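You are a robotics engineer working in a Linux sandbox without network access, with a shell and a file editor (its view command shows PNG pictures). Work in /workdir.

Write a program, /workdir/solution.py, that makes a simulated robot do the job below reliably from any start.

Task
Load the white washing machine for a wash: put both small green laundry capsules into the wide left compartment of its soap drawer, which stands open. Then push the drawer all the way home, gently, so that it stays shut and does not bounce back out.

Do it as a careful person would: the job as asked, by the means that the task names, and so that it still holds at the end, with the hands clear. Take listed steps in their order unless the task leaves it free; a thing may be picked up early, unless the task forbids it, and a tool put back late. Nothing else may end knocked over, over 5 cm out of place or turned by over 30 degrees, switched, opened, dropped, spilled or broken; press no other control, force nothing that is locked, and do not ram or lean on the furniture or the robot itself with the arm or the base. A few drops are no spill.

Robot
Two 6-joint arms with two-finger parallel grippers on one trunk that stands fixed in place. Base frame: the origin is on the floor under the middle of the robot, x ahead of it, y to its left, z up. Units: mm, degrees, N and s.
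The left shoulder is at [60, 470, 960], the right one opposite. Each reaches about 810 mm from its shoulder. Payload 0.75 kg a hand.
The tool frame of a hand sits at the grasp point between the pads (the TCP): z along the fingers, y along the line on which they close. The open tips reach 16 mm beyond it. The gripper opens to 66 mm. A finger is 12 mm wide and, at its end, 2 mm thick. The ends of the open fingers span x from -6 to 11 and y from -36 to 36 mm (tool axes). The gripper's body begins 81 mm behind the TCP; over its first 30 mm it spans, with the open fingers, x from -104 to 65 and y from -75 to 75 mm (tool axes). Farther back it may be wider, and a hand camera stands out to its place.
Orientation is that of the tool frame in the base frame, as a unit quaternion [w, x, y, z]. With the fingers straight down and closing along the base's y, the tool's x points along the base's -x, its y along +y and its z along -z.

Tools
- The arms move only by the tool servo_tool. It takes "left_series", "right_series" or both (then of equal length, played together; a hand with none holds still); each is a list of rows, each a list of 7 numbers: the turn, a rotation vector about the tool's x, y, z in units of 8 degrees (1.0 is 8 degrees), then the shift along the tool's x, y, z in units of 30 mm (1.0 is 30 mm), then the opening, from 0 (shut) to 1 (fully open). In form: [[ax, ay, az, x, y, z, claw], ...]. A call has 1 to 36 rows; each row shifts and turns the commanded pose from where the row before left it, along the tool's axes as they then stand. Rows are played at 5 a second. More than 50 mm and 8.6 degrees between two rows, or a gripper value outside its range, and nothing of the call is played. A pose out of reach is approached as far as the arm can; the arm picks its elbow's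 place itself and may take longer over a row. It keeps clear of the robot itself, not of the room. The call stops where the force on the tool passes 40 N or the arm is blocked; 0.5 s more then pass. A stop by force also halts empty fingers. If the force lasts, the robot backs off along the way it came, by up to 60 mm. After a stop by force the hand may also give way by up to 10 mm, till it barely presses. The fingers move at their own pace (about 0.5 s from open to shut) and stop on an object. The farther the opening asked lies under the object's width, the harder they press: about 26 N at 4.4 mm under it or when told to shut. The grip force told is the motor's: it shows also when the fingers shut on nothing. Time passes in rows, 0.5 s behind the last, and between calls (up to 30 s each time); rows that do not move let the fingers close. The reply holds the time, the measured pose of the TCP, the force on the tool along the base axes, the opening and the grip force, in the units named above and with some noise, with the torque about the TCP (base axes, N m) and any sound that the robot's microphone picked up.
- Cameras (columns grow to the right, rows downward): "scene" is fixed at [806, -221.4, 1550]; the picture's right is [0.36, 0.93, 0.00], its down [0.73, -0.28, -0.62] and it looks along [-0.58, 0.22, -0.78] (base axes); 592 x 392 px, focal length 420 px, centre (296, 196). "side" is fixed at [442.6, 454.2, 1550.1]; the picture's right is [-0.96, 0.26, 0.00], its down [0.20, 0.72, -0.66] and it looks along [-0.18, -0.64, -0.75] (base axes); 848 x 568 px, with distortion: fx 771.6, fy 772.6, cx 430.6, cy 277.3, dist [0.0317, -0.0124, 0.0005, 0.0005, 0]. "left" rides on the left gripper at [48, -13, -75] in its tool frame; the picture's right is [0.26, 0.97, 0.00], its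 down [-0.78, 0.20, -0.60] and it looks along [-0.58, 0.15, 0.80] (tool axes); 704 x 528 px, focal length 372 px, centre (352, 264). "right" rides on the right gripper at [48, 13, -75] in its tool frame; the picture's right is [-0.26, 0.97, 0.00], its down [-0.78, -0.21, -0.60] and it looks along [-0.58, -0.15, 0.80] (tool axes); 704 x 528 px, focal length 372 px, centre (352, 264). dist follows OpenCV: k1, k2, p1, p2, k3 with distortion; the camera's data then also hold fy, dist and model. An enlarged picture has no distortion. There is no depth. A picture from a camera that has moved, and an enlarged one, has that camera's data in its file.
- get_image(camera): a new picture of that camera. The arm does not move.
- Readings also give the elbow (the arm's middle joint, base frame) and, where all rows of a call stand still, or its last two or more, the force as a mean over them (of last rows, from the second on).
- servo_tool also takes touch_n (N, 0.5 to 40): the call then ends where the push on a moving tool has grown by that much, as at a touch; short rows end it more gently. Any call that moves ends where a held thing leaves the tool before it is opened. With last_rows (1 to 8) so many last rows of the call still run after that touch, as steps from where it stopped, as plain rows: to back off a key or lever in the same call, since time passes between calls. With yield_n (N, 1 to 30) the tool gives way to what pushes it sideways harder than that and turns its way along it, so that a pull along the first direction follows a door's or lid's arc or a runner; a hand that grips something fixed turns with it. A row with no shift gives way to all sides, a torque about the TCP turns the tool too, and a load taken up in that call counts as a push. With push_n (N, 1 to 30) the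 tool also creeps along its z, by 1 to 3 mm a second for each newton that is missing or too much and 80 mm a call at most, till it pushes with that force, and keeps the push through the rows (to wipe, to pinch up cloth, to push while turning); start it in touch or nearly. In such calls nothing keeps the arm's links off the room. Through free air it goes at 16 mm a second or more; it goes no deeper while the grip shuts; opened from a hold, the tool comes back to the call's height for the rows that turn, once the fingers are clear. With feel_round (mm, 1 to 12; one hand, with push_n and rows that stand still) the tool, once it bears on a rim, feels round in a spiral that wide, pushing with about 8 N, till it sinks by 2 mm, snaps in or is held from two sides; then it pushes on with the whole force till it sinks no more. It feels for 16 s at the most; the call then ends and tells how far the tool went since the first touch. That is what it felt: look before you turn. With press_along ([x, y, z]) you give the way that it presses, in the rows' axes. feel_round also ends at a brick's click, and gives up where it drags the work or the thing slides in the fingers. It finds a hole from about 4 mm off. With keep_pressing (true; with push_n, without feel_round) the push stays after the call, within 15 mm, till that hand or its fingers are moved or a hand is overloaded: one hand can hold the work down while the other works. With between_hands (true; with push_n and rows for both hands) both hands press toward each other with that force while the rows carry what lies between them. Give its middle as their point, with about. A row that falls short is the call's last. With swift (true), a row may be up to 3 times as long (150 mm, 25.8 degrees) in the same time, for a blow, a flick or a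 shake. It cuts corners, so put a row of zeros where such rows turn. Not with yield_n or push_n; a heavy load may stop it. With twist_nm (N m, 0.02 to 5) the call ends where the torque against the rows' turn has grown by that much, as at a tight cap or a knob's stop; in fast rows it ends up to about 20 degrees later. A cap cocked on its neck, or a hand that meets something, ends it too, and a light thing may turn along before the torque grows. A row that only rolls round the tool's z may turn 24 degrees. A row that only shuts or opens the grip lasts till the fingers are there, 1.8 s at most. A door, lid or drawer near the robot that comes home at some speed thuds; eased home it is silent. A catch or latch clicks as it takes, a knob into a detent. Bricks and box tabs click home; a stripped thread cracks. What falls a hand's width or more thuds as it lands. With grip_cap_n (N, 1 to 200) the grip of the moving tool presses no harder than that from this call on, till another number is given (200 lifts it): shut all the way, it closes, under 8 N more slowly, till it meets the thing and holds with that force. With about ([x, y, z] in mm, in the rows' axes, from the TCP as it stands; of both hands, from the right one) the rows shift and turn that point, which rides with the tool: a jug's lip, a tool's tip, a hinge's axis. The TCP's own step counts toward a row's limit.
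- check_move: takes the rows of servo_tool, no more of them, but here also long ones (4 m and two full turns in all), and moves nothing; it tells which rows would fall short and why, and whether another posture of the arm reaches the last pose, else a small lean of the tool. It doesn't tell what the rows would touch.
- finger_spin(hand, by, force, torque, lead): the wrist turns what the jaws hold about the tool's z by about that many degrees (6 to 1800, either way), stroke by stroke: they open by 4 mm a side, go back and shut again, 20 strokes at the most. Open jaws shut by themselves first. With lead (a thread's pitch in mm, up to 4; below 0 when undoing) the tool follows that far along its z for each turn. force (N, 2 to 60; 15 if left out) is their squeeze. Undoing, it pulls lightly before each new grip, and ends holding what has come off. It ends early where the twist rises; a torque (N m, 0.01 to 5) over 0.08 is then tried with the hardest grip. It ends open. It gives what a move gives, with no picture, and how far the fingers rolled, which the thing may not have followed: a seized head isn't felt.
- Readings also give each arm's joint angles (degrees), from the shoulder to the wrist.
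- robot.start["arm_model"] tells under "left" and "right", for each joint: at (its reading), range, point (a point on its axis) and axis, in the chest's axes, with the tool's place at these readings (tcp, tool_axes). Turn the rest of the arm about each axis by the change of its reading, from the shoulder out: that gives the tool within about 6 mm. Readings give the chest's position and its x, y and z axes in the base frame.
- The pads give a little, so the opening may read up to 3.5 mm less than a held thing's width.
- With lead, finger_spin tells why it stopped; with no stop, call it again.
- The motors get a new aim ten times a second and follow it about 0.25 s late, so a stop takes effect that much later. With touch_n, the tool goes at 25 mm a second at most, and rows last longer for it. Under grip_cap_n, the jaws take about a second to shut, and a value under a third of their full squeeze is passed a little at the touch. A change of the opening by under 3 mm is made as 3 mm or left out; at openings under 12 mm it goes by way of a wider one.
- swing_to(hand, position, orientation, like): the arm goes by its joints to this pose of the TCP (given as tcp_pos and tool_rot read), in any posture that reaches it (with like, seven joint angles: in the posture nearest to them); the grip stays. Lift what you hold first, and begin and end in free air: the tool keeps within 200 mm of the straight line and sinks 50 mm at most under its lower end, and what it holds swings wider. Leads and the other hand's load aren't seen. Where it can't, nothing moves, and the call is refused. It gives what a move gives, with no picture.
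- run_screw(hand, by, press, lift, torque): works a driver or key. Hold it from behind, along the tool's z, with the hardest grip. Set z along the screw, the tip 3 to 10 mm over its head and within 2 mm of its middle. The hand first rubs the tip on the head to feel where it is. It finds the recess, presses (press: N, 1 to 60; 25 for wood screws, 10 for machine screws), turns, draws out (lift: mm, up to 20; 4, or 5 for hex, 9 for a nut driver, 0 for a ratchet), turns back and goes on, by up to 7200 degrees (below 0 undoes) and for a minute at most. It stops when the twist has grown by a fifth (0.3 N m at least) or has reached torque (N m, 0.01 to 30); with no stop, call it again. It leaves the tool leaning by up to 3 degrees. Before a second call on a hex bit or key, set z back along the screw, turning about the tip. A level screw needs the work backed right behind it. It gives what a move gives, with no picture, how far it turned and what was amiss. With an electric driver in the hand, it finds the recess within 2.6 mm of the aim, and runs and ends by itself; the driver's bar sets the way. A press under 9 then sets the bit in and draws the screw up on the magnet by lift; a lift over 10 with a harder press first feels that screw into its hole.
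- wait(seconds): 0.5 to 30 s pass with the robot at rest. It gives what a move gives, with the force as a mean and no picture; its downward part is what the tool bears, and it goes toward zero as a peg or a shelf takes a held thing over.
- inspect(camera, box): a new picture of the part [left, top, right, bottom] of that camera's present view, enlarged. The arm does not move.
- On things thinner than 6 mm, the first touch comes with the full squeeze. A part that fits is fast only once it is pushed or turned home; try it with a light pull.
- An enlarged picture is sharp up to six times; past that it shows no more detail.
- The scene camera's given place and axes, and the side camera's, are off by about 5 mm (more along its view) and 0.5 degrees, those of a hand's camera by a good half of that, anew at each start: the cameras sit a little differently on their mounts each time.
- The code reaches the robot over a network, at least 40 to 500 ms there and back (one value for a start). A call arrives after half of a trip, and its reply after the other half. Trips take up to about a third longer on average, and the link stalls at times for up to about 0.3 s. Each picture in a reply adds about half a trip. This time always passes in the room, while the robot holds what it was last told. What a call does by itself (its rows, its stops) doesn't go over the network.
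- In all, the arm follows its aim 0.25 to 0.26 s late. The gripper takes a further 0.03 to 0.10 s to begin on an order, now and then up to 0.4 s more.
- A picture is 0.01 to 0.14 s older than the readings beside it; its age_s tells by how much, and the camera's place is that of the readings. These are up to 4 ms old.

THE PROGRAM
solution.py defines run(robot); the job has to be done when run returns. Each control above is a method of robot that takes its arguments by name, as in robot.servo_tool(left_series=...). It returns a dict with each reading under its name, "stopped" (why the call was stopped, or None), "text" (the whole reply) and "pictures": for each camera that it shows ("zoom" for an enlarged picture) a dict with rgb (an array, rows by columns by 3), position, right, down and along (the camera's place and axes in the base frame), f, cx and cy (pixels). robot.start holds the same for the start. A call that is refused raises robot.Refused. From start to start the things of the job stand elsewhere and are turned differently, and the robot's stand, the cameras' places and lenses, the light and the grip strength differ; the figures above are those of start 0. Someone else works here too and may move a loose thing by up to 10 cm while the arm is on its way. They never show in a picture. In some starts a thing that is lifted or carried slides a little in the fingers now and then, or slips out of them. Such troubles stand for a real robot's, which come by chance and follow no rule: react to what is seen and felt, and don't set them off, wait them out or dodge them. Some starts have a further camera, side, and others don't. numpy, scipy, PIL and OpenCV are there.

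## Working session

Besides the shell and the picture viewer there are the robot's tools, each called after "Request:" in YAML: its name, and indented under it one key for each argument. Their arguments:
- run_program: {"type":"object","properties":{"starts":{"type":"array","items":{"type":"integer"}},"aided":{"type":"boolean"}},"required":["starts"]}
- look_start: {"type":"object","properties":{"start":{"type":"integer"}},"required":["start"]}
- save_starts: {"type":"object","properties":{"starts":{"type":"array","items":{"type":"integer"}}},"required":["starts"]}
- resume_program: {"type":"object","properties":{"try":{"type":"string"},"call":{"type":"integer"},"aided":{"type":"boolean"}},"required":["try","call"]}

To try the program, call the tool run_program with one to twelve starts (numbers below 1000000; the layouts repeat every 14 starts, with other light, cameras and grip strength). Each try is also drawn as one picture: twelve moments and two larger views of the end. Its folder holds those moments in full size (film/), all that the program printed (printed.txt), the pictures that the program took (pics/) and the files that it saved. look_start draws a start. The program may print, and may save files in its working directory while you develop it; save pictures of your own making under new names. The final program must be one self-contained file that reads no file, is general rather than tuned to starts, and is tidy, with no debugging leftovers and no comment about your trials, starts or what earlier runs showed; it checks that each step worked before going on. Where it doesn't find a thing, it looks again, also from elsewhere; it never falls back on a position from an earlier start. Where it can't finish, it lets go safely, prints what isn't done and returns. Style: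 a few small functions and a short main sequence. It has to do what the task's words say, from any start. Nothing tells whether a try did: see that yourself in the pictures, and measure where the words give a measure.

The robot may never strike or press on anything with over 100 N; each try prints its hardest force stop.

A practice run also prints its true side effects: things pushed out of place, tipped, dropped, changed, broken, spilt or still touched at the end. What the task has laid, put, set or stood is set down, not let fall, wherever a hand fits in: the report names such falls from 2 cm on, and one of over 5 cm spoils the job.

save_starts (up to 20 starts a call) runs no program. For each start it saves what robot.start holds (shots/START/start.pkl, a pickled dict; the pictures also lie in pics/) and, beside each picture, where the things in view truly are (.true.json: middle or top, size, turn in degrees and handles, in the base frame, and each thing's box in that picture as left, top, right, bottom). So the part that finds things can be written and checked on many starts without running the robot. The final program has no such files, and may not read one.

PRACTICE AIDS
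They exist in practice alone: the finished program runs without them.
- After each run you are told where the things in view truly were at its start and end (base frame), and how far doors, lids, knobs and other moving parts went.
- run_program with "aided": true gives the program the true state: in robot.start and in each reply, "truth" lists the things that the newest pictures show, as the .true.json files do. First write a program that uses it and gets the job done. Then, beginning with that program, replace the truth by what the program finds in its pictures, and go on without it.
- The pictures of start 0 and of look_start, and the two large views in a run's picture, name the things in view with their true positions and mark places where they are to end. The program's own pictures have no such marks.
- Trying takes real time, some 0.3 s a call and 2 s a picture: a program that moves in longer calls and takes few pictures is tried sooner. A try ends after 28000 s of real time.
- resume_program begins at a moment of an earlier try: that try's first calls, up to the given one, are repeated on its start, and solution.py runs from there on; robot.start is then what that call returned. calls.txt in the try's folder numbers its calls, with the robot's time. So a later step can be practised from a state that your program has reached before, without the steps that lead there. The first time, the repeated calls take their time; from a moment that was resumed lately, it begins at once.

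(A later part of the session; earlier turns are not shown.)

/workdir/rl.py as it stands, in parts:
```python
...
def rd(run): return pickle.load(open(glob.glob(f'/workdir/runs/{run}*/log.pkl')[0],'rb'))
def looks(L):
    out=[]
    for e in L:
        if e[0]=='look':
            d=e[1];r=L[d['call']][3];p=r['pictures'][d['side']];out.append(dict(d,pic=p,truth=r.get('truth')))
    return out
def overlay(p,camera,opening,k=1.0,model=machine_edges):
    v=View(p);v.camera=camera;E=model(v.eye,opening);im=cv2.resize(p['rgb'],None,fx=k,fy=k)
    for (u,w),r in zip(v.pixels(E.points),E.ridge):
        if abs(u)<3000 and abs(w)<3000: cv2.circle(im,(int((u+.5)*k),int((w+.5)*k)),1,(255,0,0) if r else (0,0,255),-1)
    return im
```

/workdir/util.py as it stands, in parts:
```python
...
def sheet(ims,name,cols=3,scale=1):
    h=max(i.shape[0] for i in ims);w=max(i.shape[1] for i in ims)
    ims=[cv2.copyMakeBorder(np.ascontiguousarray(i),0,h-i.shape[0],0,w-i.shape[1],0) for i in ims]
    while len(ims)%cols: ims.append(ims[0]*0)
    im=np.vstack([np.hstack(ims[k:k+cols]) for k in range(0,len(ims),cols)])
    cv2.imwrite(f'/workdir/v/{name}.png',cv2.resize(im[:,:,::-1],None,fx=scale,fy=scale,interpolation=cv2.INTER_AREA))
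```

```bash
cd /workdir && cat dev.py rl.py util.py ev.py t9.py; ls runs
```

```text
# ---- development logging
import pickle, time, traceback
np.set_printoptions(precision=1, suppress=True, linewidth=220)
_LOG, _OUT, _T = [], [], [0.0]
def say(*a): _OUT.append('%6.1f ' % _T[0] + ' '.join(str(np.round(x, 1)) if isinstance(x, (float, np.floating)) else str(x) for x in a))
class Spy:
    def __init__(s, robot): s.r, s.start, s.n = robot, robot.start, 0
    def __getattr__(s, name):
        f = getattr(s.r, name)
        if name == 'Refused': return f
        def call(**kw):
            r = f(**kw); s.n += 1; _T[0] = r.get('time_s', _T[0]); s.last = r if 'time_s' in r else getattr(s, 'last', r)
            _LOG.append(('call', name, kw, r))
            if r.get('stopped'): say('#', s.n, 'STOPPED', r['stopped'])
            for l in r['text'].split('\n'):
                if 'sound' in l.lower() or 'heard' in l.lower(): say('#', s.n, l)
            return r
        return call
def wrap(owner, name, after):
    f = getattr(owner, name) if not isinstance(owner, dict) else owner[name]
    def g(*a, **k):
        try: r = f(*a, **k)
        except Setback as e: say('SETBACK in', name, e); raise
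        after(r, *a, **k); return r
    if isinstance(owner, dict): owner[name] = g
    else: setattr(owner, name, g)
def _move(r, a, *goals, **k):
    l = a.robot.last; t = a.tool; g = goals[-1]
    say('#%d' % a.robot.n, a.side[0], 'to', g[:3, 3].round(), 'err', (t - g)[:3, 3], turn_of(t[:3, :3] @ g[:3, :3].T), 'F', np.round(l[a.side + '_wrist_force']), 'w', a.width, 'q', a.joints.round())
wrap(Arm, 'move', _move)
wrap(Arm, 'grip', lambda r, a, *x, **k: say('#%d' % a.robot.n, 'grip', x, a.width, a.robot.last[a.side + '_gripper_force']))
def _look(v, a): v.entry = dict(camera=v.camera, tool=a.tool, joints=a.joints, side=a.side, call=len(_LOG) - 1); _LOG.append(('look', v.entry))
wrap(Arm, 'look', _look)
_SUP = []
wrap(View, '__init__', lambda r, v, p: setattr(v, 'pic', p))
wrap(globals(), 'fit_edges', lambda r, *a, **k: _SUP.append(r[1]))
def _self(r, a, v): d = (v.camera - v.entry['camera'])[:3, 3]; v.entry.update(camera=v.camera, tool=a.tool, fitted=r, errors=tuple(a.errors), mount=a.mount, machine=a.machine); say('  self', r, a.errors.values, 'shift', d, 'support', np.round(_SUP[-9:]).astype(int)); _SUP.clear()
wrap(Arm, 'find_self', _self)
def _fing(r, a, v): m = inv(a.lens) @ a.mount; say('  mount', m[:3, 3], turn_of(m[:3, :3]), _SUP[-1]); _SUP.clear()
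wrap(Arm, 'find_fingers', _fing)
wrap(globals(), 'find_capsules', lambda r, v: r and say('  caps', *[f'{c.centre} {c.yaw % 180:.0f} {c.certainty:.2f};' for c in r]))
def _obs(r, views, *a): say('  obstacles', r[:, :2].round().tolist()); _LOG.append(('survey', [(v.camera, v.pic, hasattr(v, 'entry')) for v in views], r)); _SUP.clear()
wrap(globals(), 'find_obstacles', _obs)
def _mach(r, *a): say('machine', r and (r[0][:3, 3], turn_of(r[0][:3, :3])[2].round(1), round(r[1]))); _SUP.clear()
wrap(globals(), 'find_machine', _mach)
wrap(globals(), 'plan_grasp', lambda r, a, c, *x: c.certainty < 1 and say('  plan', a.side[0], c.centre, float(r.cost), *([] if r.tool is None else ['head', np.degrees(np.arctan2(r.tool[1, 2], r.tool[0, 2])), 'tilt', np.degrees(np.arccos(-r.tool[2, 2])), 'stretch', a.stretch(r.tool)])))
wrap(globals(), 'green_in_compartment', lambda r, *a: say('  green', len(r) * 4, r.mean(0) if len(r) else ''))
for _n in ('pick', 'set_on_top', 'set_in_compartment', 'push_drawer_home'): wrap(globals(), _n, lambda *a, _n=_n, **k: say('done', _n))
_run = run
def run(robot):
    try: _run(Spy(robot))
    except Exception: say(traceback.format_exc()); print(traceback.format_exc())
    finally:
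        open('debug.txt', 'w').write('\n'.join(_OUT) + '\n'); pickle.dump((robot.start, _LOG), open('log.pkl', 'wb'))
import pickle,glob,sys,numpy as np,cv2,util
from final import *
np.set_printoptions(precision=1,suppress=True,linewidth=220)
O=np.array([448.7,47.9,0])
def rd(run): return pickle.load(open(glob.glob(f'/workdir/runs/{run}*/log.pkl')[0],'rb'))
def looks(L):
    out=[]
    for e in L:
        if e[0]=='look':
            d=e[1];r=L[d['call']][3];p=r['pictures'][d['side']];out.append(dict(d,pic=p,truth=r.get('truth')))
    return out
def overlay(p,camera,opening,k=1.0,model=machine_edges):
    v=View(p);v.camera=camera;E=model(v.eye,opening);im=cv2.resize(p['rgb'],None,fx=k,fy=k)
    for (u,w),r in zip(v.pixels(E.points),E.ridge):
        if abs(u)<3000 and abs(w)<3000: cv2.circle(im,(int((u+.5)*k),int((w+.5)*k)),1,(255,0,0) if r else (0,0,255),-1)
    return im
import pickle, json, glob, os, numpy as np
def load(i):
    return pickle.load(open(f'/workdir/shots/{i}/start.pkl','rb'))
def truth(i):
    d={}
    for f in sorted(glob.glob(f'/workdir/shots/{i}/pics/*.true.json')):
        for t in json.load(open(f))['things']:
            k=(t['name'],tuple(t.get('centre',t.get('top',()))))
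            d[k]=t
    return list(d.values())
import cv2
def proj(p,P):
    P=np.atleast_2d(np.asarray(P,float))-np.asarray(p['position'])
    z=P@np.asarray(p['along']); x=P@np.asarray(p['right'])/z; y=P@np.asarray(p['down'])/z
    if 'dist' in p:
        k1,k2,p1,p2,k3=p['dist']; r=x*x+y*y; g=1+k1*r+k2*r*r+k3*r**3
        x,y=x*g+2*p1*x*y+p2*(r+2*x*x), y*g+p1*(r+2*y*y)+2*p2*x*y
    return np.c_[p['cx']+p['f']*x,p['cy']+p.get('fy',p['f'])*y]
def offset(i):
    for t in truth(i):
        if t['name']=='washing machine soap drawer':
            return np.array([t['handles'][0][0]-242,t['handles'][0][1]-10,0.])
def ray(p,uv):
    x=(uv[0]-p['cx'])/p['f']; y=(uv[1]-p['cy'])/p.get('fy',p['f'])
    d=np.asarray(p['along'])+x*np.asarray(p['right'])+y*np.asarray(p['down'])
    return d/np.linalg.norm(d)
def tri(rays):
    A=np.zeros((3,3));b=np.zeros(3)
    for o,d in rays:
        M=np.eye(3)-np.outer(d,d);A+=M;b+=M@o
    P=np.linalg.solve(A,b)
    return P,[round(float(np.linalg.norm(np.cross(P-o,d))),1) for o,d in rays]
from scipy.spatial.transform import Rotation as Rot
def qR(q): return Rot.from_quat([q[1],q[2],q[3],q[0]]).as_matrix()
def log(run): return pickle.load(open(glob.glob(f'/workdir/runs/{run}*/log.pkl')[0],'rb'))
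def sheet(ims,name,cols=3,scale=1):
    h=max(i.shape[0] for i in ims);w=max(i.shape[1] for i in ims)
    ims=[cv2.copyMakeBorder(np.ascontiguousarray(i),0,h-i.shape[0],0,w-i.shape[1],0) for i in ims]
    while len(ims)%cols: ims.append(ims[0]*0)
    im=np.vstack([np.hstack(ims[k:k+cols]) for k in range(0,len(ims),cols)])
    cv2.imwrite(f'/workdir/v/{name}.png',cv2.resize(im[:,:,::-1],None,fx=scale,fy=scale,interpolation=cv2.INTER_AREA))
"""short digest of runs: python ev.py 008"""
import sys,glob,re
for d in sorted(glob.glob(f'/workdir/runs/{sys.argv[1]}_*'),key=lambda d:int(d.split('start')[1])):
    t=open(d+'/debug.txt').read().split('\n');out=[];last=''
    for l in t:
        if 'SETBACK' in l:
            m=l.split(' ',1)[1].split('SETBACK in')[1].strip().split(' ',1)[1]
            if m!=last: out.append(f'[{l.split()[0]}s {m[:110]}]')
            last=m
        elif ' done ' in l: out.append({'pick':'P','set_on_top':'T','set_in_compartment':'C','push_drawer_home':'D'}[l.split()[-1]]);last=''
        elif 'heard' in l: out.append('<'+l.split('heard:')[1].strip()+'>')
        elif 'green' in l and ' green 0' not in l: out.append('g'+l.split()[2])
        elif 'self False' in l: out.append('selfFAIL')
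        elif 'Traceback' in l: out.append('CRASH')
        elif ' grip (0,)' in l and float(l.split()[-2])>0.5: out.append('w'+l.split()[-2])
    print(d.split('/')[-1],' '.join(out))
from rl import *
import time
def surveys(pat):
    for d in sorted(glob.glob(f'runs/{pat}')):
        i=int(d.split('start')[1]);s,L=rd(d[5:]);o=O+util.offset(i%14);T={}
        for e in L:
            if e[0]=='call':
                for t in e[3].get('truth',[]): T.setdefault(t['name'],t)
        for e in L:
            if e[0]=='survey':
                vs=[]
                for cam,p,hand in e[1]:
                    v=View(p);v.camera=cam;v.hand=hand;v.pic=p;vs.append(v)
                yield i,vs,{k:np.array(T[n]['centre'])-o for k,n in(('jug','measuring jug'),('bottle','open detergent bottle')) if n in T},T
def draw(v,outline,at,im,col):
    for r,h in outline:
        for u,w in v.pixels(np.array([*at[:2],TOP_Z+h])+r*level(np.arange(0,360,6))):
            if abs(u)<3000 and abs(w)<3000: cv2.circle(im,(int(u+.5),int(w+.5)),1,col,-1)
if __name__=='__main__':
  ims=[];seen=set()
  for i,vs,t,T in surveys(sys.argv[1]):
    out=f'{i}'
    for sel in (vs,[v for v in vs if 'dist' not in v.pic]):
        r=find_obstacles(sel);h=r[2,:2]-r[1,:2]
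        out+=f" | b {r[0,:2]-t.get('bottle',np.zeros(3))[:2]} j {r[1,:2]-t.get('jug',np.zeros(3))[:2]} h {np.degrees(np.arctan2(h[1],h[0])):.0f}"
    print(out,t.get('jug'),T.get('measuring jug',{}).get('size'))
    if i in(5,) and i not in seen:
        seen.add(i)
        for v in vs:
            im=v.pic['rgb'].copy();draw(v,JUG,t['jug']+[0,24,0],im,(255,0,0));draw(v,BOTTLE,t['bottle'],im,(0,0,255));draw(v,JUG_HANDLE,t['jug']+[0,-76,0],im,(255,128,0));ims.append(im[:528,:704])
  util.sheet(ims,'a',2,1)
002_start12
002_start2
002_start7
003_start12
003_start2
004_start0
005_start11
005_start8
006_start0
007_start0
007_start8
008_start1
008_start2
008_start4
008_start5
008_start6
008_start9
```

```bash
cd /workdir && cat > t10.py <<'E'
from rl import *
ims=[]
for run in ('008_start1','008_start4','008_start9'):
    s,L=rd(run);K=looks(L)
    for d in K[-2:]:
        ims.append(overlay(d['pic'],d['camera'],0))
util.sheet(ims,'a',2,1)
E
python t10.py; tail -32 runs/008_start6/debug.txt
```

```text
 175.2 #83 grip (47.7,) 47.8 0.1
 179.2 #84 l to [-106.   -8.  902.] err [ 0.7 -0.2 -2.7] [0.4 0.2 0.4] F [-2.  2. -9.] w 47.8 q [ 46.  30.  79.  18.  76. -48.]
 179.2 done set_in_compartment
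 181.2 #85 l to [-105.   -8.  930.] err [ 0.6 -0.9  1.1] [-0.1 -0.   0.2] F [ -2.   2. -10.] w 47.8 q [ 46.  28.  76.  18.  81. -47.]
 182.6 #86 grip (66.0,) 65.6 0.1
 184.7 #87 l to [ -95.   28. 1005.] err [-0.1  0.1 -0.8] [-0.3 -0.   0.2] F [ 1.  2. -9.] w 65.6 q [ 49.  18.  75.   2.  87. -42.]
 184.7   self True [  0.1  -0.1   0.3  -2.   -0.7   1.3  -1.   -9.8 179.8] shift [-0.2  0.3  0.5] support [191 191 189]
 184.7   green 2220 [-82.7   6.4 753. ]
 190.4 #89 grip (0,) 0.0 0.0
 193.7 #90 l to [-216.  -28.  885.] err [ 1.4  0.8 -1.9] [ 0.4 -0.1  0.2] F [ 1. -3.  6.] w 0.0 q [ 74.  19. 101. -22.  57.  -4.]
 196.3 #91 l to [-216.  -28.  823.] err [ 0.8  0.6 -2. ] [ 0.4 -0.4 -0. ] F [ 1. -4.  6.] w 0.0 q [ 75.  26. 105. -25.  48.   2.]
 202.5 #92 l to [-71. -28. 821.] err [-1.9 -1.8 -4. ] [-0.5  0.1 -0.2] F [-8. 14.  4.] w 0.0 q [ 64.  35.  98. -55.  44.  15.]
 206.9 #93 l to [-27. -28. 821.] err [-1.9 -2.2 -3.6] [-0.2  0.5 -0.3] F [-10.  14.   3.] w 0.0 q [ 59.  38.  91. -53.  43.   7.]
 208.2 #94 l to [-26. -30. 817.] err [ 0.5 -0.8 -2.4] [-0.2  0.4 -0.1] F [-10.  14.   4.] w 0.0 q [ 58.  38.  91. -52.  42.   6.]
 209.6 #95 l to [-23. -31. 815.] err [ 1.1 -1.2 -1.9] [-0.1  0.2 -0.3] F [-10.  11.   6.] w 0.0 q [ 58.  39.  90. -52.  42.   5.]
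 211.0 #96 l to [-19. -32. 813.] err [ 1.  -0.6 -2. ] [-0.2  0.5 -0.4] F [-10.  13.   5.] w 0.0 q [ 58.  39.  90. -51.  41.   4.]
 212.4 #97 l to [-16. -33. 811.] err [-1.7 -1.3 -1.2] [ 0.1  0.1 -0.1] F [-15.  16.   7.] w 0.0 q [ 57.  39.  89. -50.  41.   4.]
 213.8 #98 l to [-15. -34. 809.] err [-2.3 -1.8 -2. ] [-0.3  0.2 -0. ] F [-18.  18.   7.] w 0.0 q [ 57.  40.  89. -50.  41.   4.]
 215.2 #99 l to [-15. -36. 807.] err [-1.7 -1.7 -1.3] [-0.2  0.2  0. ] F [-20.  19.   9.] w 0.0 q [ 57.  40.  88. -50.  41.   3.]
 216.6 #100 l to [-14. -37. 806.] err [-2.3 -1.6 -1.5] [ 0.   0.3 -0.1] F [-22.  19.   9.] w 0.0 q [ 57.  41.  88. -49.  41.   3.]
 218.0 #101 l to [-14. -39. 805.] err [-2.3 -1.8 -1.8] [-0.   0.4 -0.2] F [-25.  20.  11.] w 0.0 q [ 57.  41.  87. -48.  41.   2.]
 219.4 #102 l to [-14. -41. 803.] err [-1.9 -1.1 -1. ] [-0.1  0.2  0.1] F [-26.  21.  13.] w 0.0 q [ 57.  41.  87. -48.  41.   1.]
 220.8 # 103 heard: click
 220.8 #103 l to [-13. -42. 802.] err [-0.9 -0.8 -0.8] [ 0.1  0.3 -0.2] F [-26.  20.  13.] w 0.0 q [ 57.  42.  86. -47.  41.   0.]
 222.4 # 104 STOPPED stopped in row 3 (left hand): the force on the tool passed its limit at 40 N (the readings are from after the stop); the commanded pose is now the measured one
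 222.4 SETBACK in move the left arm was stopped (stopped in row 3 (left hand): the force on the tool passed its limit at 40 N (the readings are from after the stop); the commanded pose is now the measured one)
 225.2 #105 l to [-80. -28. 913.] err [-2.   2.1  4.2] [ 0.  -0.4  0.4] F [  0.   2. -10.] w 0.0 q [ 65.  23.  95. -43.  54.  -1.]
 227.1 #106 grip (66.0,) 66.0 0.1
 227.1 done push_drawer_home
 230.3 #107 l to [ -95.   28. 1005.] err [-2.5  0.2  6.6] [-0.1 -0.3 -0. ] F [-13.  14.  -8.] w 66.0 q [ 49.  18.  75.   2.  88. -42.]
 234.2 #109 l to [-130.  -20.  930.] err [0.4 1.  0.1] [ 0.1  0.1 -0.3] F [ 2. -2.  7.] w 66.0 q [56. 18. 91.  1. 62.  5.]
 239.2 #111 l to [-152.  278. 1050.] err [-3.   0.2  3.5] [-1.2 -0.1  0.1] F [ 2. -3. -7.] w 66.0 q [ 20. -20. 112.   3.  89.  -1.]
```

View /workdir/v/a.png

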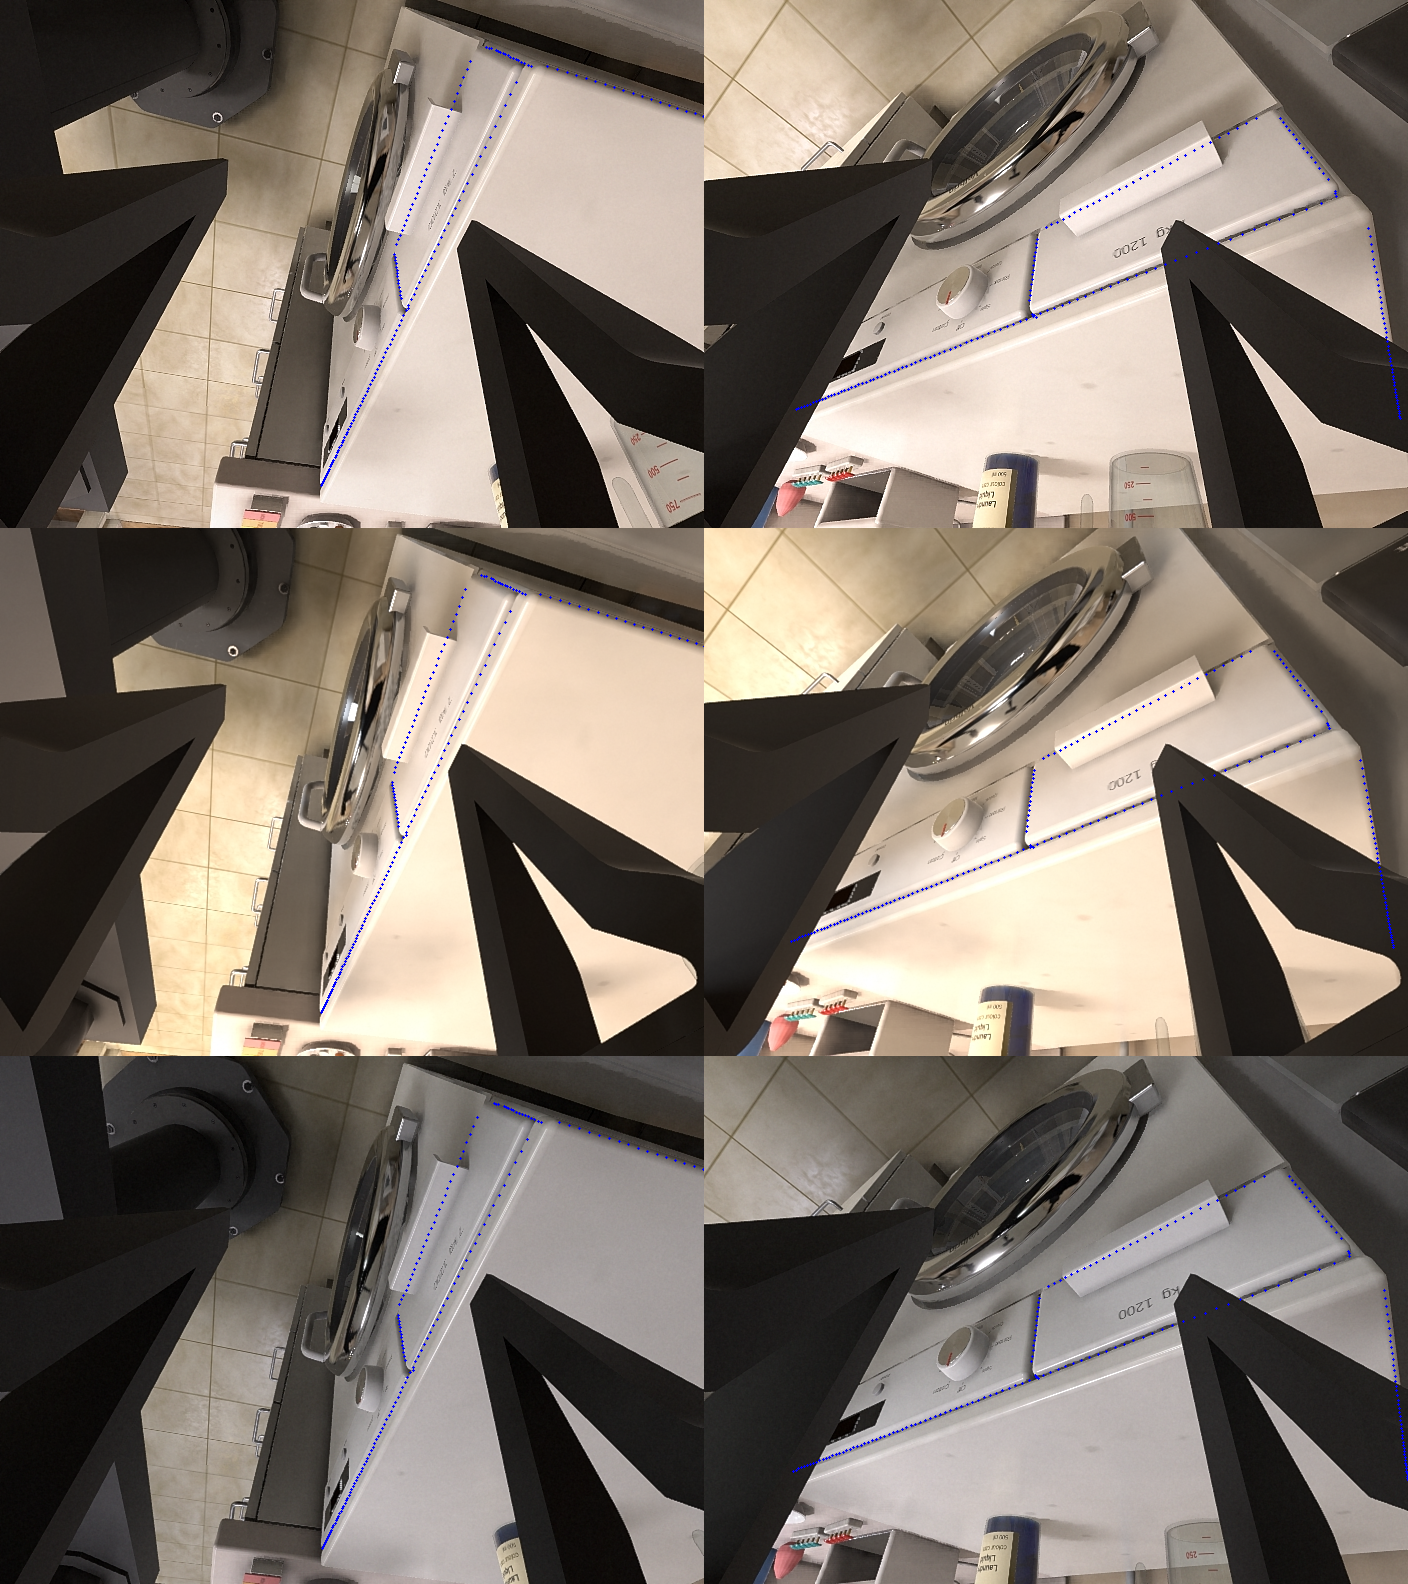

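```bash
cd /workdir && for d in runs/007* runs/008*; do echo == $d; grep -n -B12 -A3 'heard: click' $d/debug.txt | grep ' to \|STOP\|click' | cut -c1-130 | awk '{ $1=""; print}' | sed 's/ w 0.0.*//' | awk 'NR<=2 || /click/ || p>0 {print; if(/click/)p=3; else if(p>0)p--}'; done
```

```text
== runs/007_start0
 155.6 #90 l to [ -95. 28. 1005.] err [-1.8 1.5 -2.1] [ 0.1 0.7 -0.1] F [ 10. -13. -1.] w 65.9 q [ 53. 28. 61. -0. 92
 162.8 #93 l to [-217. -28. 885.] err [ 4.4 -0.4 -2.2] [-0.1 -0.2 0.2] F [ 0. -3. 4.]
 180.9 # 101 heard: click
 180.9 #101 l to [-11. -28. 821.] err [-5.6 -1.7 -3.9] [ 0.4 0.6 -0.2] F [-14. 7. 3.]
 182.8 # 102 STOPPED stopped in row 6 (left hand): the force on the tool passed its limit at 40 N (the readings are from after
== runs/007_start8
 98.3 #60 l to [-217. -28. 885.] err [ 1.5 2.8 -3. ] [ 0.3 -0.1 -0.1] F [ 0. -3. 6.]
 100.1 #61 l to [-217. -28. 823.] err [-2. 3.9 -3. ] [ 0.6 -0.2 -0.2] F [ 1. -3. 6.]
 117.5 # 70 heard: click
 117.5 #70 l to [-11. -28. 821.] err [-5.2 -4.7 -2.2] [-0.4 0.4 -0.1] F [-18. 16. 8.]
 119.3 # 71 STOPPED stopped in row 6 (left hand): the force on the tool passed its limit at 40 N (the readings are from after t
== runs/008_start1
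 284.8 #121 l to [-216. -28. 885.] err [0.5 0.8 0.8] [ 0.2 -0.2 -0.2] F [ 2. -3. 7.]
 287.6 #122 l to [-216. -28. 823.] err [ 0.6 0.1 -0. ] [ 0.2 -0.6 -0.1] F [ 2. -5. 6.]
 307.9 # 130 heard: click
 307.9 #130 l to [-16. -36. 816.] err [-0.2 -0.9 -0.6] [0.1 0.1 0. ] F [-24. 23. 8.]
 309.4 #131 l to [-14. -37. 816.] err [-2. -1.3 -0.6] [-0.1 0.2 -0.1] F [-27. 23. 9.]
 312.4 #132 l to [-80. -28. 913.] err [ 9.3 6.9 -1.5] [ 0.6 -0.4 0.8] F [ 1. 1. -9.]
== runs/008_start2
 119.3 #58 r to [-216. -22. 885.] err [-0.1 1. -0.7] [ 0. -0.6 -0.1] F [-1. -4. 3.]
 121.8 #59 r to [-216. -22. 823.] err [ 1.3 0.9 -0. ] [-0.1 -0.7 0.3] F [0. 2. 6.]
 139.3 # 67 heard: click
 139.3 #67 r to [-13. -10. 815.] err [-0.5 0.9 -0.7] [ 0.1 -0.1 -0.1] F [-16. -16. 7.]
 140.6 #68 r to [-11. -9. 815.] err [-1.8 1.6 -1. ] [0. 0.3 0. ] F [-21. -19. 9.]
 143.3 #69 r to [-80. -22. 913.] err [ 5.4 -2.9 1.3] [-0.1 -0.6 -0. ] F [ 0. 1. -8.]
== runs/008_start4
 170.5 #91 l to [ -95. 28. 1005.] err [-0.9 0.4 1.3] [-0.1 -0. 0.4] F [ 1. 0. -8.] w 66.0 q [ 48. 19. 74. 2. 89. -
 178.5 #94 l to [-217. -28. 885.] err [ 2. 0.7 -2.7] [-0. -0.3 0.2] F [ 1. -3. 6.]
 196.8 # 102 heard: click
 196.8 #102 l to [-16. -36. 807.] err [-1. -1.6 -2.1] [ 0. -0. -0.1] F [-16. 15. 7.]
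 197.9 #103 l to [-15. -38. 805.] err [-1.6 -2.5 -2.8] [-0.2 0.4 -0.1] F [-19. 18. 7.]
 200.5 #104 l to [-80. -28. 913.] err [ 8.3 5.4 -0.3] [ 0.4 -0.4 0.7] F [ 3. -5. -7.]
== runs/008_start5
 185.5 #93 l to [-215. -28. 885.] err [ 0.3 1.7 -3.6] [0.2 0. 0. ] F [ 1. -2. 7.]
 187.8 #94 l to [-215. -28. 823.] err [-0.5 1.1 -3.1] [ 0.6 -0. 0. ] F [ 0. -3. 6.]
 208.3 # 104 heard: click
 208.3 #104 l to [-16. -36. 781.] err [-0.6 -0.2 -1.8] [-0.1 0.4 -0.1] F [-15. 12. 11.]
 209.6 #105 l to [-14. -37. 779.] err [-1.4 -0.3 -0.2] [-0.3 0.2 0.3] F [-19. 20. 16.]
 212.3 #106 l to [-80. -28. 913.] err [ 4.2 3.7 -3.8] [ 0.7 -0.1 -0.1] F [ 1. 0. -10.]
== runs/008_start6
 196.3 #91 l to [-216. -28. 823.] err [ 0.8 0.6 -2. ] [ 0.4 -0.4 -0. ] F [ 1. -4. 6.]
 202.5 #92 l to [-71. -28. 821.] err [-1.9 -1.8 -4. ] [-0.5 0.1 -0.2] F [-8. 14. 4.]
 220.8 # 103 heard: click
 220.8 #103 l to [-13. -42. 802.] err [-0.9 -0.8 -0.8] [ 0.1 0.3 -0.2] F [-26. 20. 13.]
 222.4 # 104 STOPPED stopped in row 3 (left hand): the force on the tool passed its limit at 40 N (the readings are from after
== runs/008_start9
 139.6 #59 l to [-216. -28. 823.] err [-1.9 2.7 -3.1] [ 0.8 0.2 -0.5] F [-0. 0. 7.]
 146.0 #60 l to [-71. -28. 821.] err [-1.4 0.5 -3.1] [0.4 0.5 0.1] F [-8. 9. 6.]
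 166.3 # 71 heard: click
 166.3 #71 l to [-14. -35. 787.] err [-0.9 -0.8 -1.9] [ 0. 0.3 -0.6] F [-16. 9. 11.]
 167.8 #72 l to [-12. -36. 785.] err [-1.7 -0.7 -2.3] [-0. 0.4 -0.4] F [-19. 9. 12.]
 170.8 #73 l to [-80. -28. 913.] err [3. 3.2 0.2] [ 0.3 -0.6 0.2] F [ 1. 1. -10.]
```

```bash
cd /workdir && for d in runs/008_start1 runs/008_start5 runs/008_start9 runs/008_start2; do echo == $d; grep  -B12 -A3 'heard: click' $d/debug.txt | grep ' to \|STOP\|click' | cut -c1-160 ; done
```

```text
== runs/008_start1
 284.8 #121 l to [-216.  -28.  885.] err [0.5 0.8 0.8] [ 0.2 -0.2 -0.2] F [ 2. -3.  7.] w 0.0 q [ 69.  21.  97. -22.  56. -10.]
 287.6 #122 l to [-216.  -28.  823.] err [ 0.6  0.1 -0. ] [ 0.2 -0.6 -0.1] F [ 2. -5.  6.] w 0.0 q [ 69.  28. 100. -26.  47.  -4.]
 294.0 #123 l to [-71. -28. 821.] err [-2.6 -3.5 -1.5] [-0.4  0.6 -0.3] F [-11.  16.   5.] w 0.0 q [ 59.  38.  90. -53.  42.   6.]
 298.6 #124 l to [-27. -28. 821.] err [-1.4 -3.  -0.8] [-0.7 -0.2 -0.2] F [-13.  16.   4.] w 0.0 q [ 55.  42.  83. -52.  41.   1.]
 300.1 #125 l to [-25. -31. 820.] err [ 1.4 -0.1 -0.1] [-0.  -0.   0.1] F [-14.  18.   4.] w 0.0 q [ 54.  42.  82. -51.  41.   0.]
 301.7 #126 l to [-22. -31. 820.] err [ 0.9 -0.5 -0.4] [ 0.2  0.2 -0. ] F [-14.  14.   4.] w 0.0 q [ 54.  43.  81. -51.  42.  -1.]
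 303.2 #127 l to [-18. -32. 819.] err [-1.5 -1.9 -1.3] [-0.1  0.2 -0.1] F [-19.  20.   6.] w 0.0 q [ 54.  43.  81. -50.  42.  -2.]
 304.8 #128 l to [-17. -34. 818.] err [-1.9 -1.1 -0.6] [ 0.   0.2 -0.1] F [-21.  22.   7.] w 0.0 q [ 54.  43.  80. -50.  42.  -2.]
 306.3 #129 l to [-17. -35. 817.] err [-2.4 -1.5 -0.9] [-0.   0.5  0.2] F [-22.  21.   8.] w 0.0 q [ 54.  44.  80. -49.  42.  -3.]
 307.9 # 130 heard: click
 307.9 #130 l to [-16. -36. 816.] err [-0.2 -0.9 -0.6] [0.1 0.1 0. ] F [-24.  23.   8.] w 0.0 q [ 54.  44.  79. -48.  42.  -4.]
 309.4 #131 l to [-14. -37. 816.] err [-2.  -1.3 -0.6] [-0.1  0.2 -0.1] F [-27.  23.   9.] w 0.0 q [ 54.  44.  78. -48.  42.  -4.]
 312.4 #132 l to [-80. -28. 913.] err [ 9.3  6.9 -1.5] [ 0.6 -0.4  0.8] F [ 1.  1. -9.] w 0.0 q [ 58.  28.  87. -43.  52.  -7.]
== runs/008_start5
 185.5 #93 l to [-215.  -28.  885.] err [ 0.3  1.7 -3.6] [0.2 0.  0. ] F [ 1. -2.  7.] w 0.0 q [ 74.  12. 113. -25.  52.  -0.]
 187.8 #94 l to [-215.  -28.  823.] err [-0.5  1.1 -3.1] [ 0.6 -0.   0. ] F [ 0. -3.  6.] w 0.0 q [ 74.  20. 116. -30.  43.   6.]
 193.9 #95 l to [-71. -28. 821.] err [-2.4 -4.  -4.5] [-0.5  0.5 -0.4] F [-7. 13.  4.] w 0.0 q [ 62.  29. 108. -63.  39.  23.]
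 198.2 #96 l to [-27. -28. 821.] err [-1.3 -2.1 -5. ] [-0.4  0.4 -0.4] F [-10.  12.   4.] w 0.0 q [ 57.  32. 103. -62.  37.  16.]
 199.4 #97 l to [-25. -30. 816.] err [-0.2 -0.3 -5. ] [ 0.1  0.3 -0. ] F [-10.  10.   5.] w 0.0 q [ 57.  33. 102. -62.  37.  16.]
 200.7 #98 l to [-23. -30. 811.] err [-0.8 -1.  -4.4] [ 0.3  0.5 -0.5] F [-10.   9.   6.] w 0.0 q [ 56.  34. 102. -62.  36.  15.]
 202.0 #99 l to [-21. -31. 806.] err [-0.9 -0.8 -5.2] [-0.1  0.6  0.1] F [-11.  11.   6.] w 0.0 q [ 56.  35. 101. -61.  36.  14.]
 203.2 #100 l to [-20. -32. 801.] err [-0.  -0.5 -4.9] [-0.1  0.3 -0.1] F [-10.  10.   6.] w 0.0 q [ 56.  35. 101. -61.  35.  14.]
 204.5 #101 l to [-17. -33. 796.] err [-1.7 -1.1 -5.2] [ 0.2  0.7 -0.5] F [-12.  12.   7.] w 0.0 q [ 55.  36. 100. -60.  34.  13.]
 205.8 #102 l to [-16. -34. 791.] err [-2.4 -1.4 -4.9] [-0.1  0.3  0.1] F [-13.  12.   9.] w 0.0 q [ 55.  37. 100. -60.  34.  13.]
 207.1 #103 l to [-16. -35. 786.] err [-2.2 -1.2 -5.4] [ 0.3  0.3 -0.8] F [-13.  11.   8.] w 0.0 q [ 55.  38.  99. -60.  34.  13.]
 208.3 # 104 heard: click
 208.3 #104 l to [-16. -36. 781.] err [-0.6 -0.2 -1.8] [-0.1  0.4 -0.1] F [-15.  12.  11.] w 0.0 q [ 55.  38.  99. -60.  33.  12.]
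 209.6 #105 l to [-14. -37. 779.] err [-1.4 -0.3 -0.2] [-0.3  0.2  0.3] F [-19.  20.  16.] w 0.0 q [ 55.  38.  99. -59.  33.  12.]
 212.3 #106 l to [-80. -28. 913.] err [ 4.2  3.7 -3.8] [ 0.7 -0.1 -0.1] F [  1.   0. -10.] w 0.0 q [ 62.  17. 106. -49.  48.   3.]
== runs/008_start9
 139.6 #59 l to [-216.  -28.  823.] err [-1.9  2.7 -3.1] [ 0.8  0.2 -0.5] F [-0.  0.  7.] w 0.0 q [ 67.   6. 139. -33.  32.  10.]
 146.0 #60 l to [-71. -28. 821.] err [-1.4  0.5 -3.1] [0.4 0.5 0.1] F [-8.  9.  6.] w 0.0 q [ 52.  18. 130. -78.  30.  37.]
 150.6 #61 l to [-27. -28. 821.] err [-1.8 -2.3 -4.5] [-0.3  0.7 -0.2] F [-10.   6.   6.] w 0.0 q [ 46.  21. 124. -77.  26.  31.]
 152.1 #62 l to [-26. -30. 816.] err [-0.3 -1.6 -3.2] [ 0.1  0.2 -0.4] F [-10.   8.   6.] w 0.0 q [ 46.  22. 123. -77.  26.  31.]
 153.6 #63 l to [-24. -32. 813.] err [-0.6 -0.7 -3.8] [ 0.1  0.4 -0.1] F [-11.   7.   6.] w 0.0 q [ 46.  23. 122. -77.  25.  30.]
 155.2 #64 l to [-22. -33. 809.] err [-0.7 -0.4 -2.7] [-0.   0.3 -0.1] F [-10.   6.   5.] w 0.0 q [ 46.  23. 122. -77.  25.  30.]
 156.7 #65 l to [-20. -33. 806.] err [-1.3  0.  -3.6] [0.2 0.4 0. ] F [-9.  7.  6.] w 0.0 q [ 46.  24. 122. -77.  25.  29.]
 158.3 #66 l to [-19. -33. 803.] err [-1.2  0.7 -3.2] [ 0.2  0.6 -0.3] F [-9.  6.  5.] w 0.0 q [ 45.  25. 121. -76.  24.  28.]
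 160.0 #67 l to [-18. -32. 800.] err [-0.8 -0.5 -3.6] [-0.1  0.1 -0. ] F [-10.   6.   9.] w 0.0 q [ 45.  25. 121. -77.  24.  29.]
 161.6 #68 l to [-16. -33. 796.] err [-2.1 -0.7 -3.8] [ 0.1  0.7 -0.2] F [-12.   7.   7.] w 0.0 q [ 45.  26. 120. -76.  24.  28.]
 163.2 #69 l to [-15. -33. 792.] err [-1.9 -0.6 -3. ] [-0.   0.8 -0.1] F [-14.   7.   8.] w 0.0 q [ 44.  26. 120. -74.  23.  26.]
 164.8 #70 l to [-15. -34. 789.] err [-1.6 -0.9 -2.5] [-0.1  0.3 -0. ] F [-16.   8.  10.] w 0.0 q [ 44.  27. 119. -74.  23.  26.]
 166.3 # 71 heard: click
 166.3 #71 l to [-14. -35. 787.] err [-0.9 -0.8 -1.9] [ 0.   0.3 -0.6] F [-16.   9.  11.] w 0.0 q [ 44.  27. 119. -73.  22.  24.]
 167.8 #72 l to [-12. -36. 785.] err [-1.7 -0.7 -2.3] [-0.   0.4 -0.4] F [-19.   9.  12.] w 0.0 q [ 44.  28. 119. -73.  22.  24.]
 170.8 #73 l to [-80. -28. 913.] err [3.  3.2 0.2] [ 0.3 -0.6  0.2] F [  1.   1. -10.] w 0.0 q [ 53.   2. 127. -52.  37.   6.]
== runs/008_start2
 119.3 #58 r to [-216.  -22.  885.] err [-0.1  1.  -0.7] [ 0.  -0.6 -0.1] F [-1. -4.  3.] w 0.0 q [ 75.  17. 103. -19.  55.  -3.]
 121.8 #59 r to [-216.  -22.  823.] err [ 1.3  0.9 -0. ] [-0.1 -0.7  0.3] F [0. 2. 6.] w 0.0 q [ 75.  24. 106. -22.  46.   2.]
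 127.7 #60 r to [-71. -22. 821.] err [-0.8  2.4 -1.3] [ 0.5  0.7 -0.3] F [ -8. -10.   5.] w 0.0 q [ 63.  33.  99. -51.  42.  14.]
 131.8 #61 r to [-27. -22. 821.] err [-0.2  3.3 -0.6] [ 0.5 -0.2  0.3] F [ -8. -11.   6.] w 0.0 q [ 59.  36.  94. -51.  41.   9.]
 133.1 #62 r to [-24. -19. 820.] err [ 1.   1.7 -1.1] [ 0.1  0.1 -0.1] F [ -8. -12.   5.] w 0.0 q [ 58.  37.  93. -51.  41.   8.]
 134.3 #63 r to [-21. -17. 819.] err [ 0.6  1.8 -1. ] [0.1 0.2 0. ] F [ -9. -13.   5.] w 0.0 q [ 58.  37.  92. -50.  41.   7.]
 135.6 #64 r to [-18. -15. 818.] err [ 0.8  1.5 -0.7] [ 0.3  0.  -0.1] F [-10. -14.   5.] w 0.0 q [ 58.  38.  91. -50.  40.   7.]
 136.8 #65 r to [-14. -14. 817.] err [-1.4  1.8 -0.9] [0.  0.1 0.1] F [-13. -14.   7.] w 0.0 q [ 58.  38.  91. -50.  40.   7.]
 138.1 #66 r to [-13. -12. 816.] err [-2.   1.8 -0.9] [-0.1  0.6  0.3] F [-16. -16.   6.] w 0.0 q [ 57.  38.  90. -48.  40.   5.]
 139.3 # 67 heard: click
 139.3 #67 r to [-13. -10. 815.] err [-0.5  0.9 -0.7] [ 0.1 -0.1 -0.1] F [-16. -16.   7.] w 0.0 q [ 57.  39.  89. -48.  40.   5.]
 140.6 #68 r to [-11.  -9. 815.] err [-1.8  1.6 -1. ] [0.  0.3 0. ] F [-21. -19.   9.] w 0.0 q [ 57.  39.  89. -48.  40.   4.]
 143.3 #69 r to [-80. -22. 913.] err [ 5.4 -2.9  1.3] [-0.1 -0.6 -0. ] F [ 0.  1. -8.] w 0.0 q [ 63.  22.  97. -41.  51.  -1.]
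```

```bash
cd /workdir && sed -n '90,106p' runs/008_start6/calls.txt | cut -c1-120; cat > solution.py <<'E'
import numpy as np
from scipy.spatial.transform import Rotation
def run(robot):
    r=robot.start
    def show(r): print(r['time_s'], r['left_tcp_pos'], r['left_wrist_force'], r['stopped'], '|', r['text'][:330].replace('\n',' / ') , [l for l in r['text'].split('\n') if 'heard' in l])
    show(r)
    for n in (10,20,30):
        R=Rotation.from_quat(np.roll(r['left_tool_rot'],-1)).as_matrix()
        try:
            r=robot.servo_tool(left_series=[[0.]*7]*8,push_n=n,press_along=(R.T@[1,0,0]).tolist())
        except robot.Refused as e:
            print('refused',e);return
        show(r)
E
```

```text
90 193.7 s servo_tool
91 196.3 s servo_tool
92 202.5 s servo_tool
93 206.9 s servo_tool
94 208.2 s servo_tool
95 209.6 s servo_tool
96 211.0 s servo_tool
97 212.4 s servo_tool
98 213.8 s servo_tool
99 215.2 s servo_tool
100 216.6 s servo_tool
101 218.0 s servo_tool
102 219.4 s servo_tool
103 220.8 s servo_tool
104 222.4 s servo_tool
105 225.2 s servo_tool
106 227.1 s servo_tool
```

Request:
resume_program:
  try: "008_start6"
  call: 93
  aided: true

```text
start 6: the program ran to its end; ended at 213 s after 3 calls; force stops 2, the hardest at 40 N; side effects: washer drawer is still touched; picture: runs/009_start6/film.png
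truly, at the start (base frame, mm): laundry capsule middle [615.0, 102.0, 859.0], turned 132.0 degrees; washing machine soap drawer inside top [370.0, 99.0, 741.0], turned -90.0 degrees; laundry capsule middle [559.0, -95.0, 859.0], turned 1.0 degrees; washing machine soap drawer middle [347.0, 55.0, 770.0], slid to 180.0 (shut 0.0, open 200.0); powder scale tare button middle [524.0, 325.0, 869.0], slid to -0.0 (shut 0.0, open 2.0); washing machine program dial middle [436.0, -125.0, 776.0], turned to 0.0 degrees (shut 0.0, open 315.0); tumble dryer start button middle [424.0, 245.0, 760.0], slid to -0.0 (shut 0.0, open 2.0); tumble dryer power button middle [424.0, 350.0, 760.0], slid to -0.0 (shut 0.0, open 2.0); measuring jug middle [674.0, -60.0, 922.0], turned -90.0 degrees; powder scale middle [610.0, 380.0, 859.0], turned -90.0 degrees
truly, at the end (base frame, mm): laundry capsule middle [574.0, 109.0, 750.0], turned 90.0 degrees; laundry capsule middle [517.0, 101.0, 750.0], turned -5.0 degrees; washing machine soap drawer middle [527.0, 55.0, 770.0], slid to -0.0 (shut 0.0, open 200.0); washing machine program dial middle [436.0, -125.0, 776.0], turned to 0.0 degrees (shut 0.0, open 315.0); tumble dryer start button middle [424.0, 245.0, 760.0], slid to -0.0 (shut 0.0, open 2.0); monday lid middle [371.0, -479.0, 857.0], turned to -0.0 degrees (shut 0.0, open 100.0); tuesday lid middle [371.0, -510.0, 857.0], turned to -0.0 degrees (shut 0.0, open 100.0); wednesday lid middle [371.0, -541.0, 857.0], turned to -0.0 degrees (shut 0.0, open 100.0); powder scale tare button middle [524.0, 325.0, 869.0], slid to -0.0 (shut 0.0, open 2.0); measuring jug middle [674.0, -60.0, 922.0], turned -90.0 degrees; thursday lid middle [371.0, -572.0, 857.0], turned to -0.0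 degrees (shut 0.0, open 100.0); tumble dryer power button middle [424.0, 350.0, 760.0], slid to -0.0 (shut 0.0, open 2.0); pill organiser middle [375.0, -572.0, 845.0], turned -90.0 degrees; friday lid middle [371.0, -603.0, 857.0], turned to -0.0 degrees (shut 0.0, open 100.0); calcium tablet middle [465.0, -559.0, 842.0], turned -90.0 degrees; saturday lid middle [371.0, -634.0, 857.0], turned to -0.0 degrees (shut 0.0, open 100.0)
truly, parts that move: washing machine soap drawer slides from 0 (shut) to 200 (open) mm: 180 at the start, -0 to 180 on the way, -0 at the end; powder scale tare button slides from 0 (shut) to 2 (open) mm: -0 at the start, -0 to -0 on the way, -0 at the end; washing machine program dial turns from 0 (shut) to 315 (open) degrees: 0 at the start, 0 to 0 on the way, 0 at the end; tumble dryer start button slides from 0 (shut) to 2 (open) mm: -0 at the start, -0 to -0 on the way, -0 at the end; tumble dryer power button slides from 0 (shut) to 2 (open) mm: -0 at the start, -0 to -0 on the way, -0 at the end; tumble dryer program dial turns from 0 (shut) to 315 (open) degrees: 0 at the start, 0 to 0 on the way, 0 at the end; monday lid turns from 0 (shut) to 100 (open) degrees: -0 at the start, -0 to -0 on the way, -0 at the end; tuesday lid turns from 0 (shut) to 100 (open) degrees: -0 at the start, -0 to -0 on the way, -0 at the end
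206.9 [423.0, 75.1, 815.4] [-11.4, 14.1, 4.0] None | time_s: 206.9 / left_tcp_pos: [423.0, 75.1, 815.4] / left_tool_rot: [0.23, 0.663, 0.672, 0.235] / left_wrist_force: [-11.4, 14.1, 4.0] / left_wrist_torque: [0.19, -0.07, 0.11] / left_grip_width: 0.0 / left_gripper_force: 0.0 / left_joint angles: [59.0, 37.7, 0.0, 91.4, -52.6, 42.7, 7.1] / left_elbow: [178.9, 272.1, 1161.0] / right_tcp_pos: [289.7 []
209.2 [435.0, 72.9, 813.9] [-22.8, 21.2, 8.6] None | time_s: 209.2 / left_tcp_pos: [435.0, 72.9, 813.9] / left_tool_rot: [0.228, 0.663, 0.674, 0.231] / left_wrist_force: [-22.8, 21.2, 8.6] / left_mean force: [-17.12, 17.9, 6.73] / left_wrist_torque: [-0.21, 0.0, -0.2] / left_grip_width: 0.0 / left_gripper_force: 0.0 / left_joint angles: [57.7, 39.0, 0.0, 88.8, -50.8, 42.5, 4.3] / left_elbow: [186.0 []
210.9 [437.1, 70.5, 812.4] [0.6, -0.5, -0.2] stopped in row 5 (left hand): the force on the tool passed its limit at 40 N (the readings are from after the stop); the commanded pose is now the measured one | time_s: 210.9 / left_tcp_pos: [437.1, 70.5, 812.4] / left_tool_rot: [0.224, 0.665, 0.675, 0.228] / left_wrist_force: [0.6, -0.5, -0.2] / left_mean force: [-26.02, 23.73, 9.93] / left_wrist_torque: [0.06, -0.05, -0.01] / left_grip_width: 0.0 / left_gripper_force: 0.1 / left_joint angles: [57.5, 39.6, 0.0, 87.6, -49.5, 42.7, 2.9] / left_elbow: [187 ['heard: click']
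212.5 [437.3, 67.6, 811.9] [6.0, -10.5, -1.1] stopped in row 4 (left hand): the force on the tool passed its limit at 40 N (the readings are from after the stop); the commanded pose is now the measured one | time_s: 212.5 / left_tcp_pos: [437.3, 67.6, 811.9] / left_tool_rot: [0.217, 0.665, 0.679, 0.221] / left_wrist_force: [6.0, -10.5, -1.1] / left_mean force: [-13.92, 13.66, 3.46] / left_wrist_torque: [0.31, 0.09, 0.3] / left_grip_width: 0.0 / left_gripper_force: 0.1 / left_joint angles: [57.3, 40.2, 0.0, 86.1, -47.0, 43.5, 0.7] / left_elbow: [188.8 []
```

```bash
cd /workdir && cat > solution.py <<'E'
import numpy as np
from scipy.spatial.transform import Rotation
def run(robot):
    r=robot.start;o=open('out.txt','w')
    def show(r): print(r['time_s'], r['left_tcp_pos'], r['left_wrist_force'], round(np.linalg.norm(r['left_wrist_force'])), (r['stopped'] or '')[:20], [l for l in r['text'].split('\n') if 'heard' in l],file=o,flush=True)
    show(r)
    R=Rotation.from_quat(np.roll(r['left_tool_rot'],-1)).as_matrix()
    for k in range(22):
        r=robot.servo_tool(left_series=[[0,0,0,*(R.T@[2.5,1.6,0]/30).tolist(),0]])
        show(r)
        if r['stopped']: break
E
```

```text
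(no output)
```

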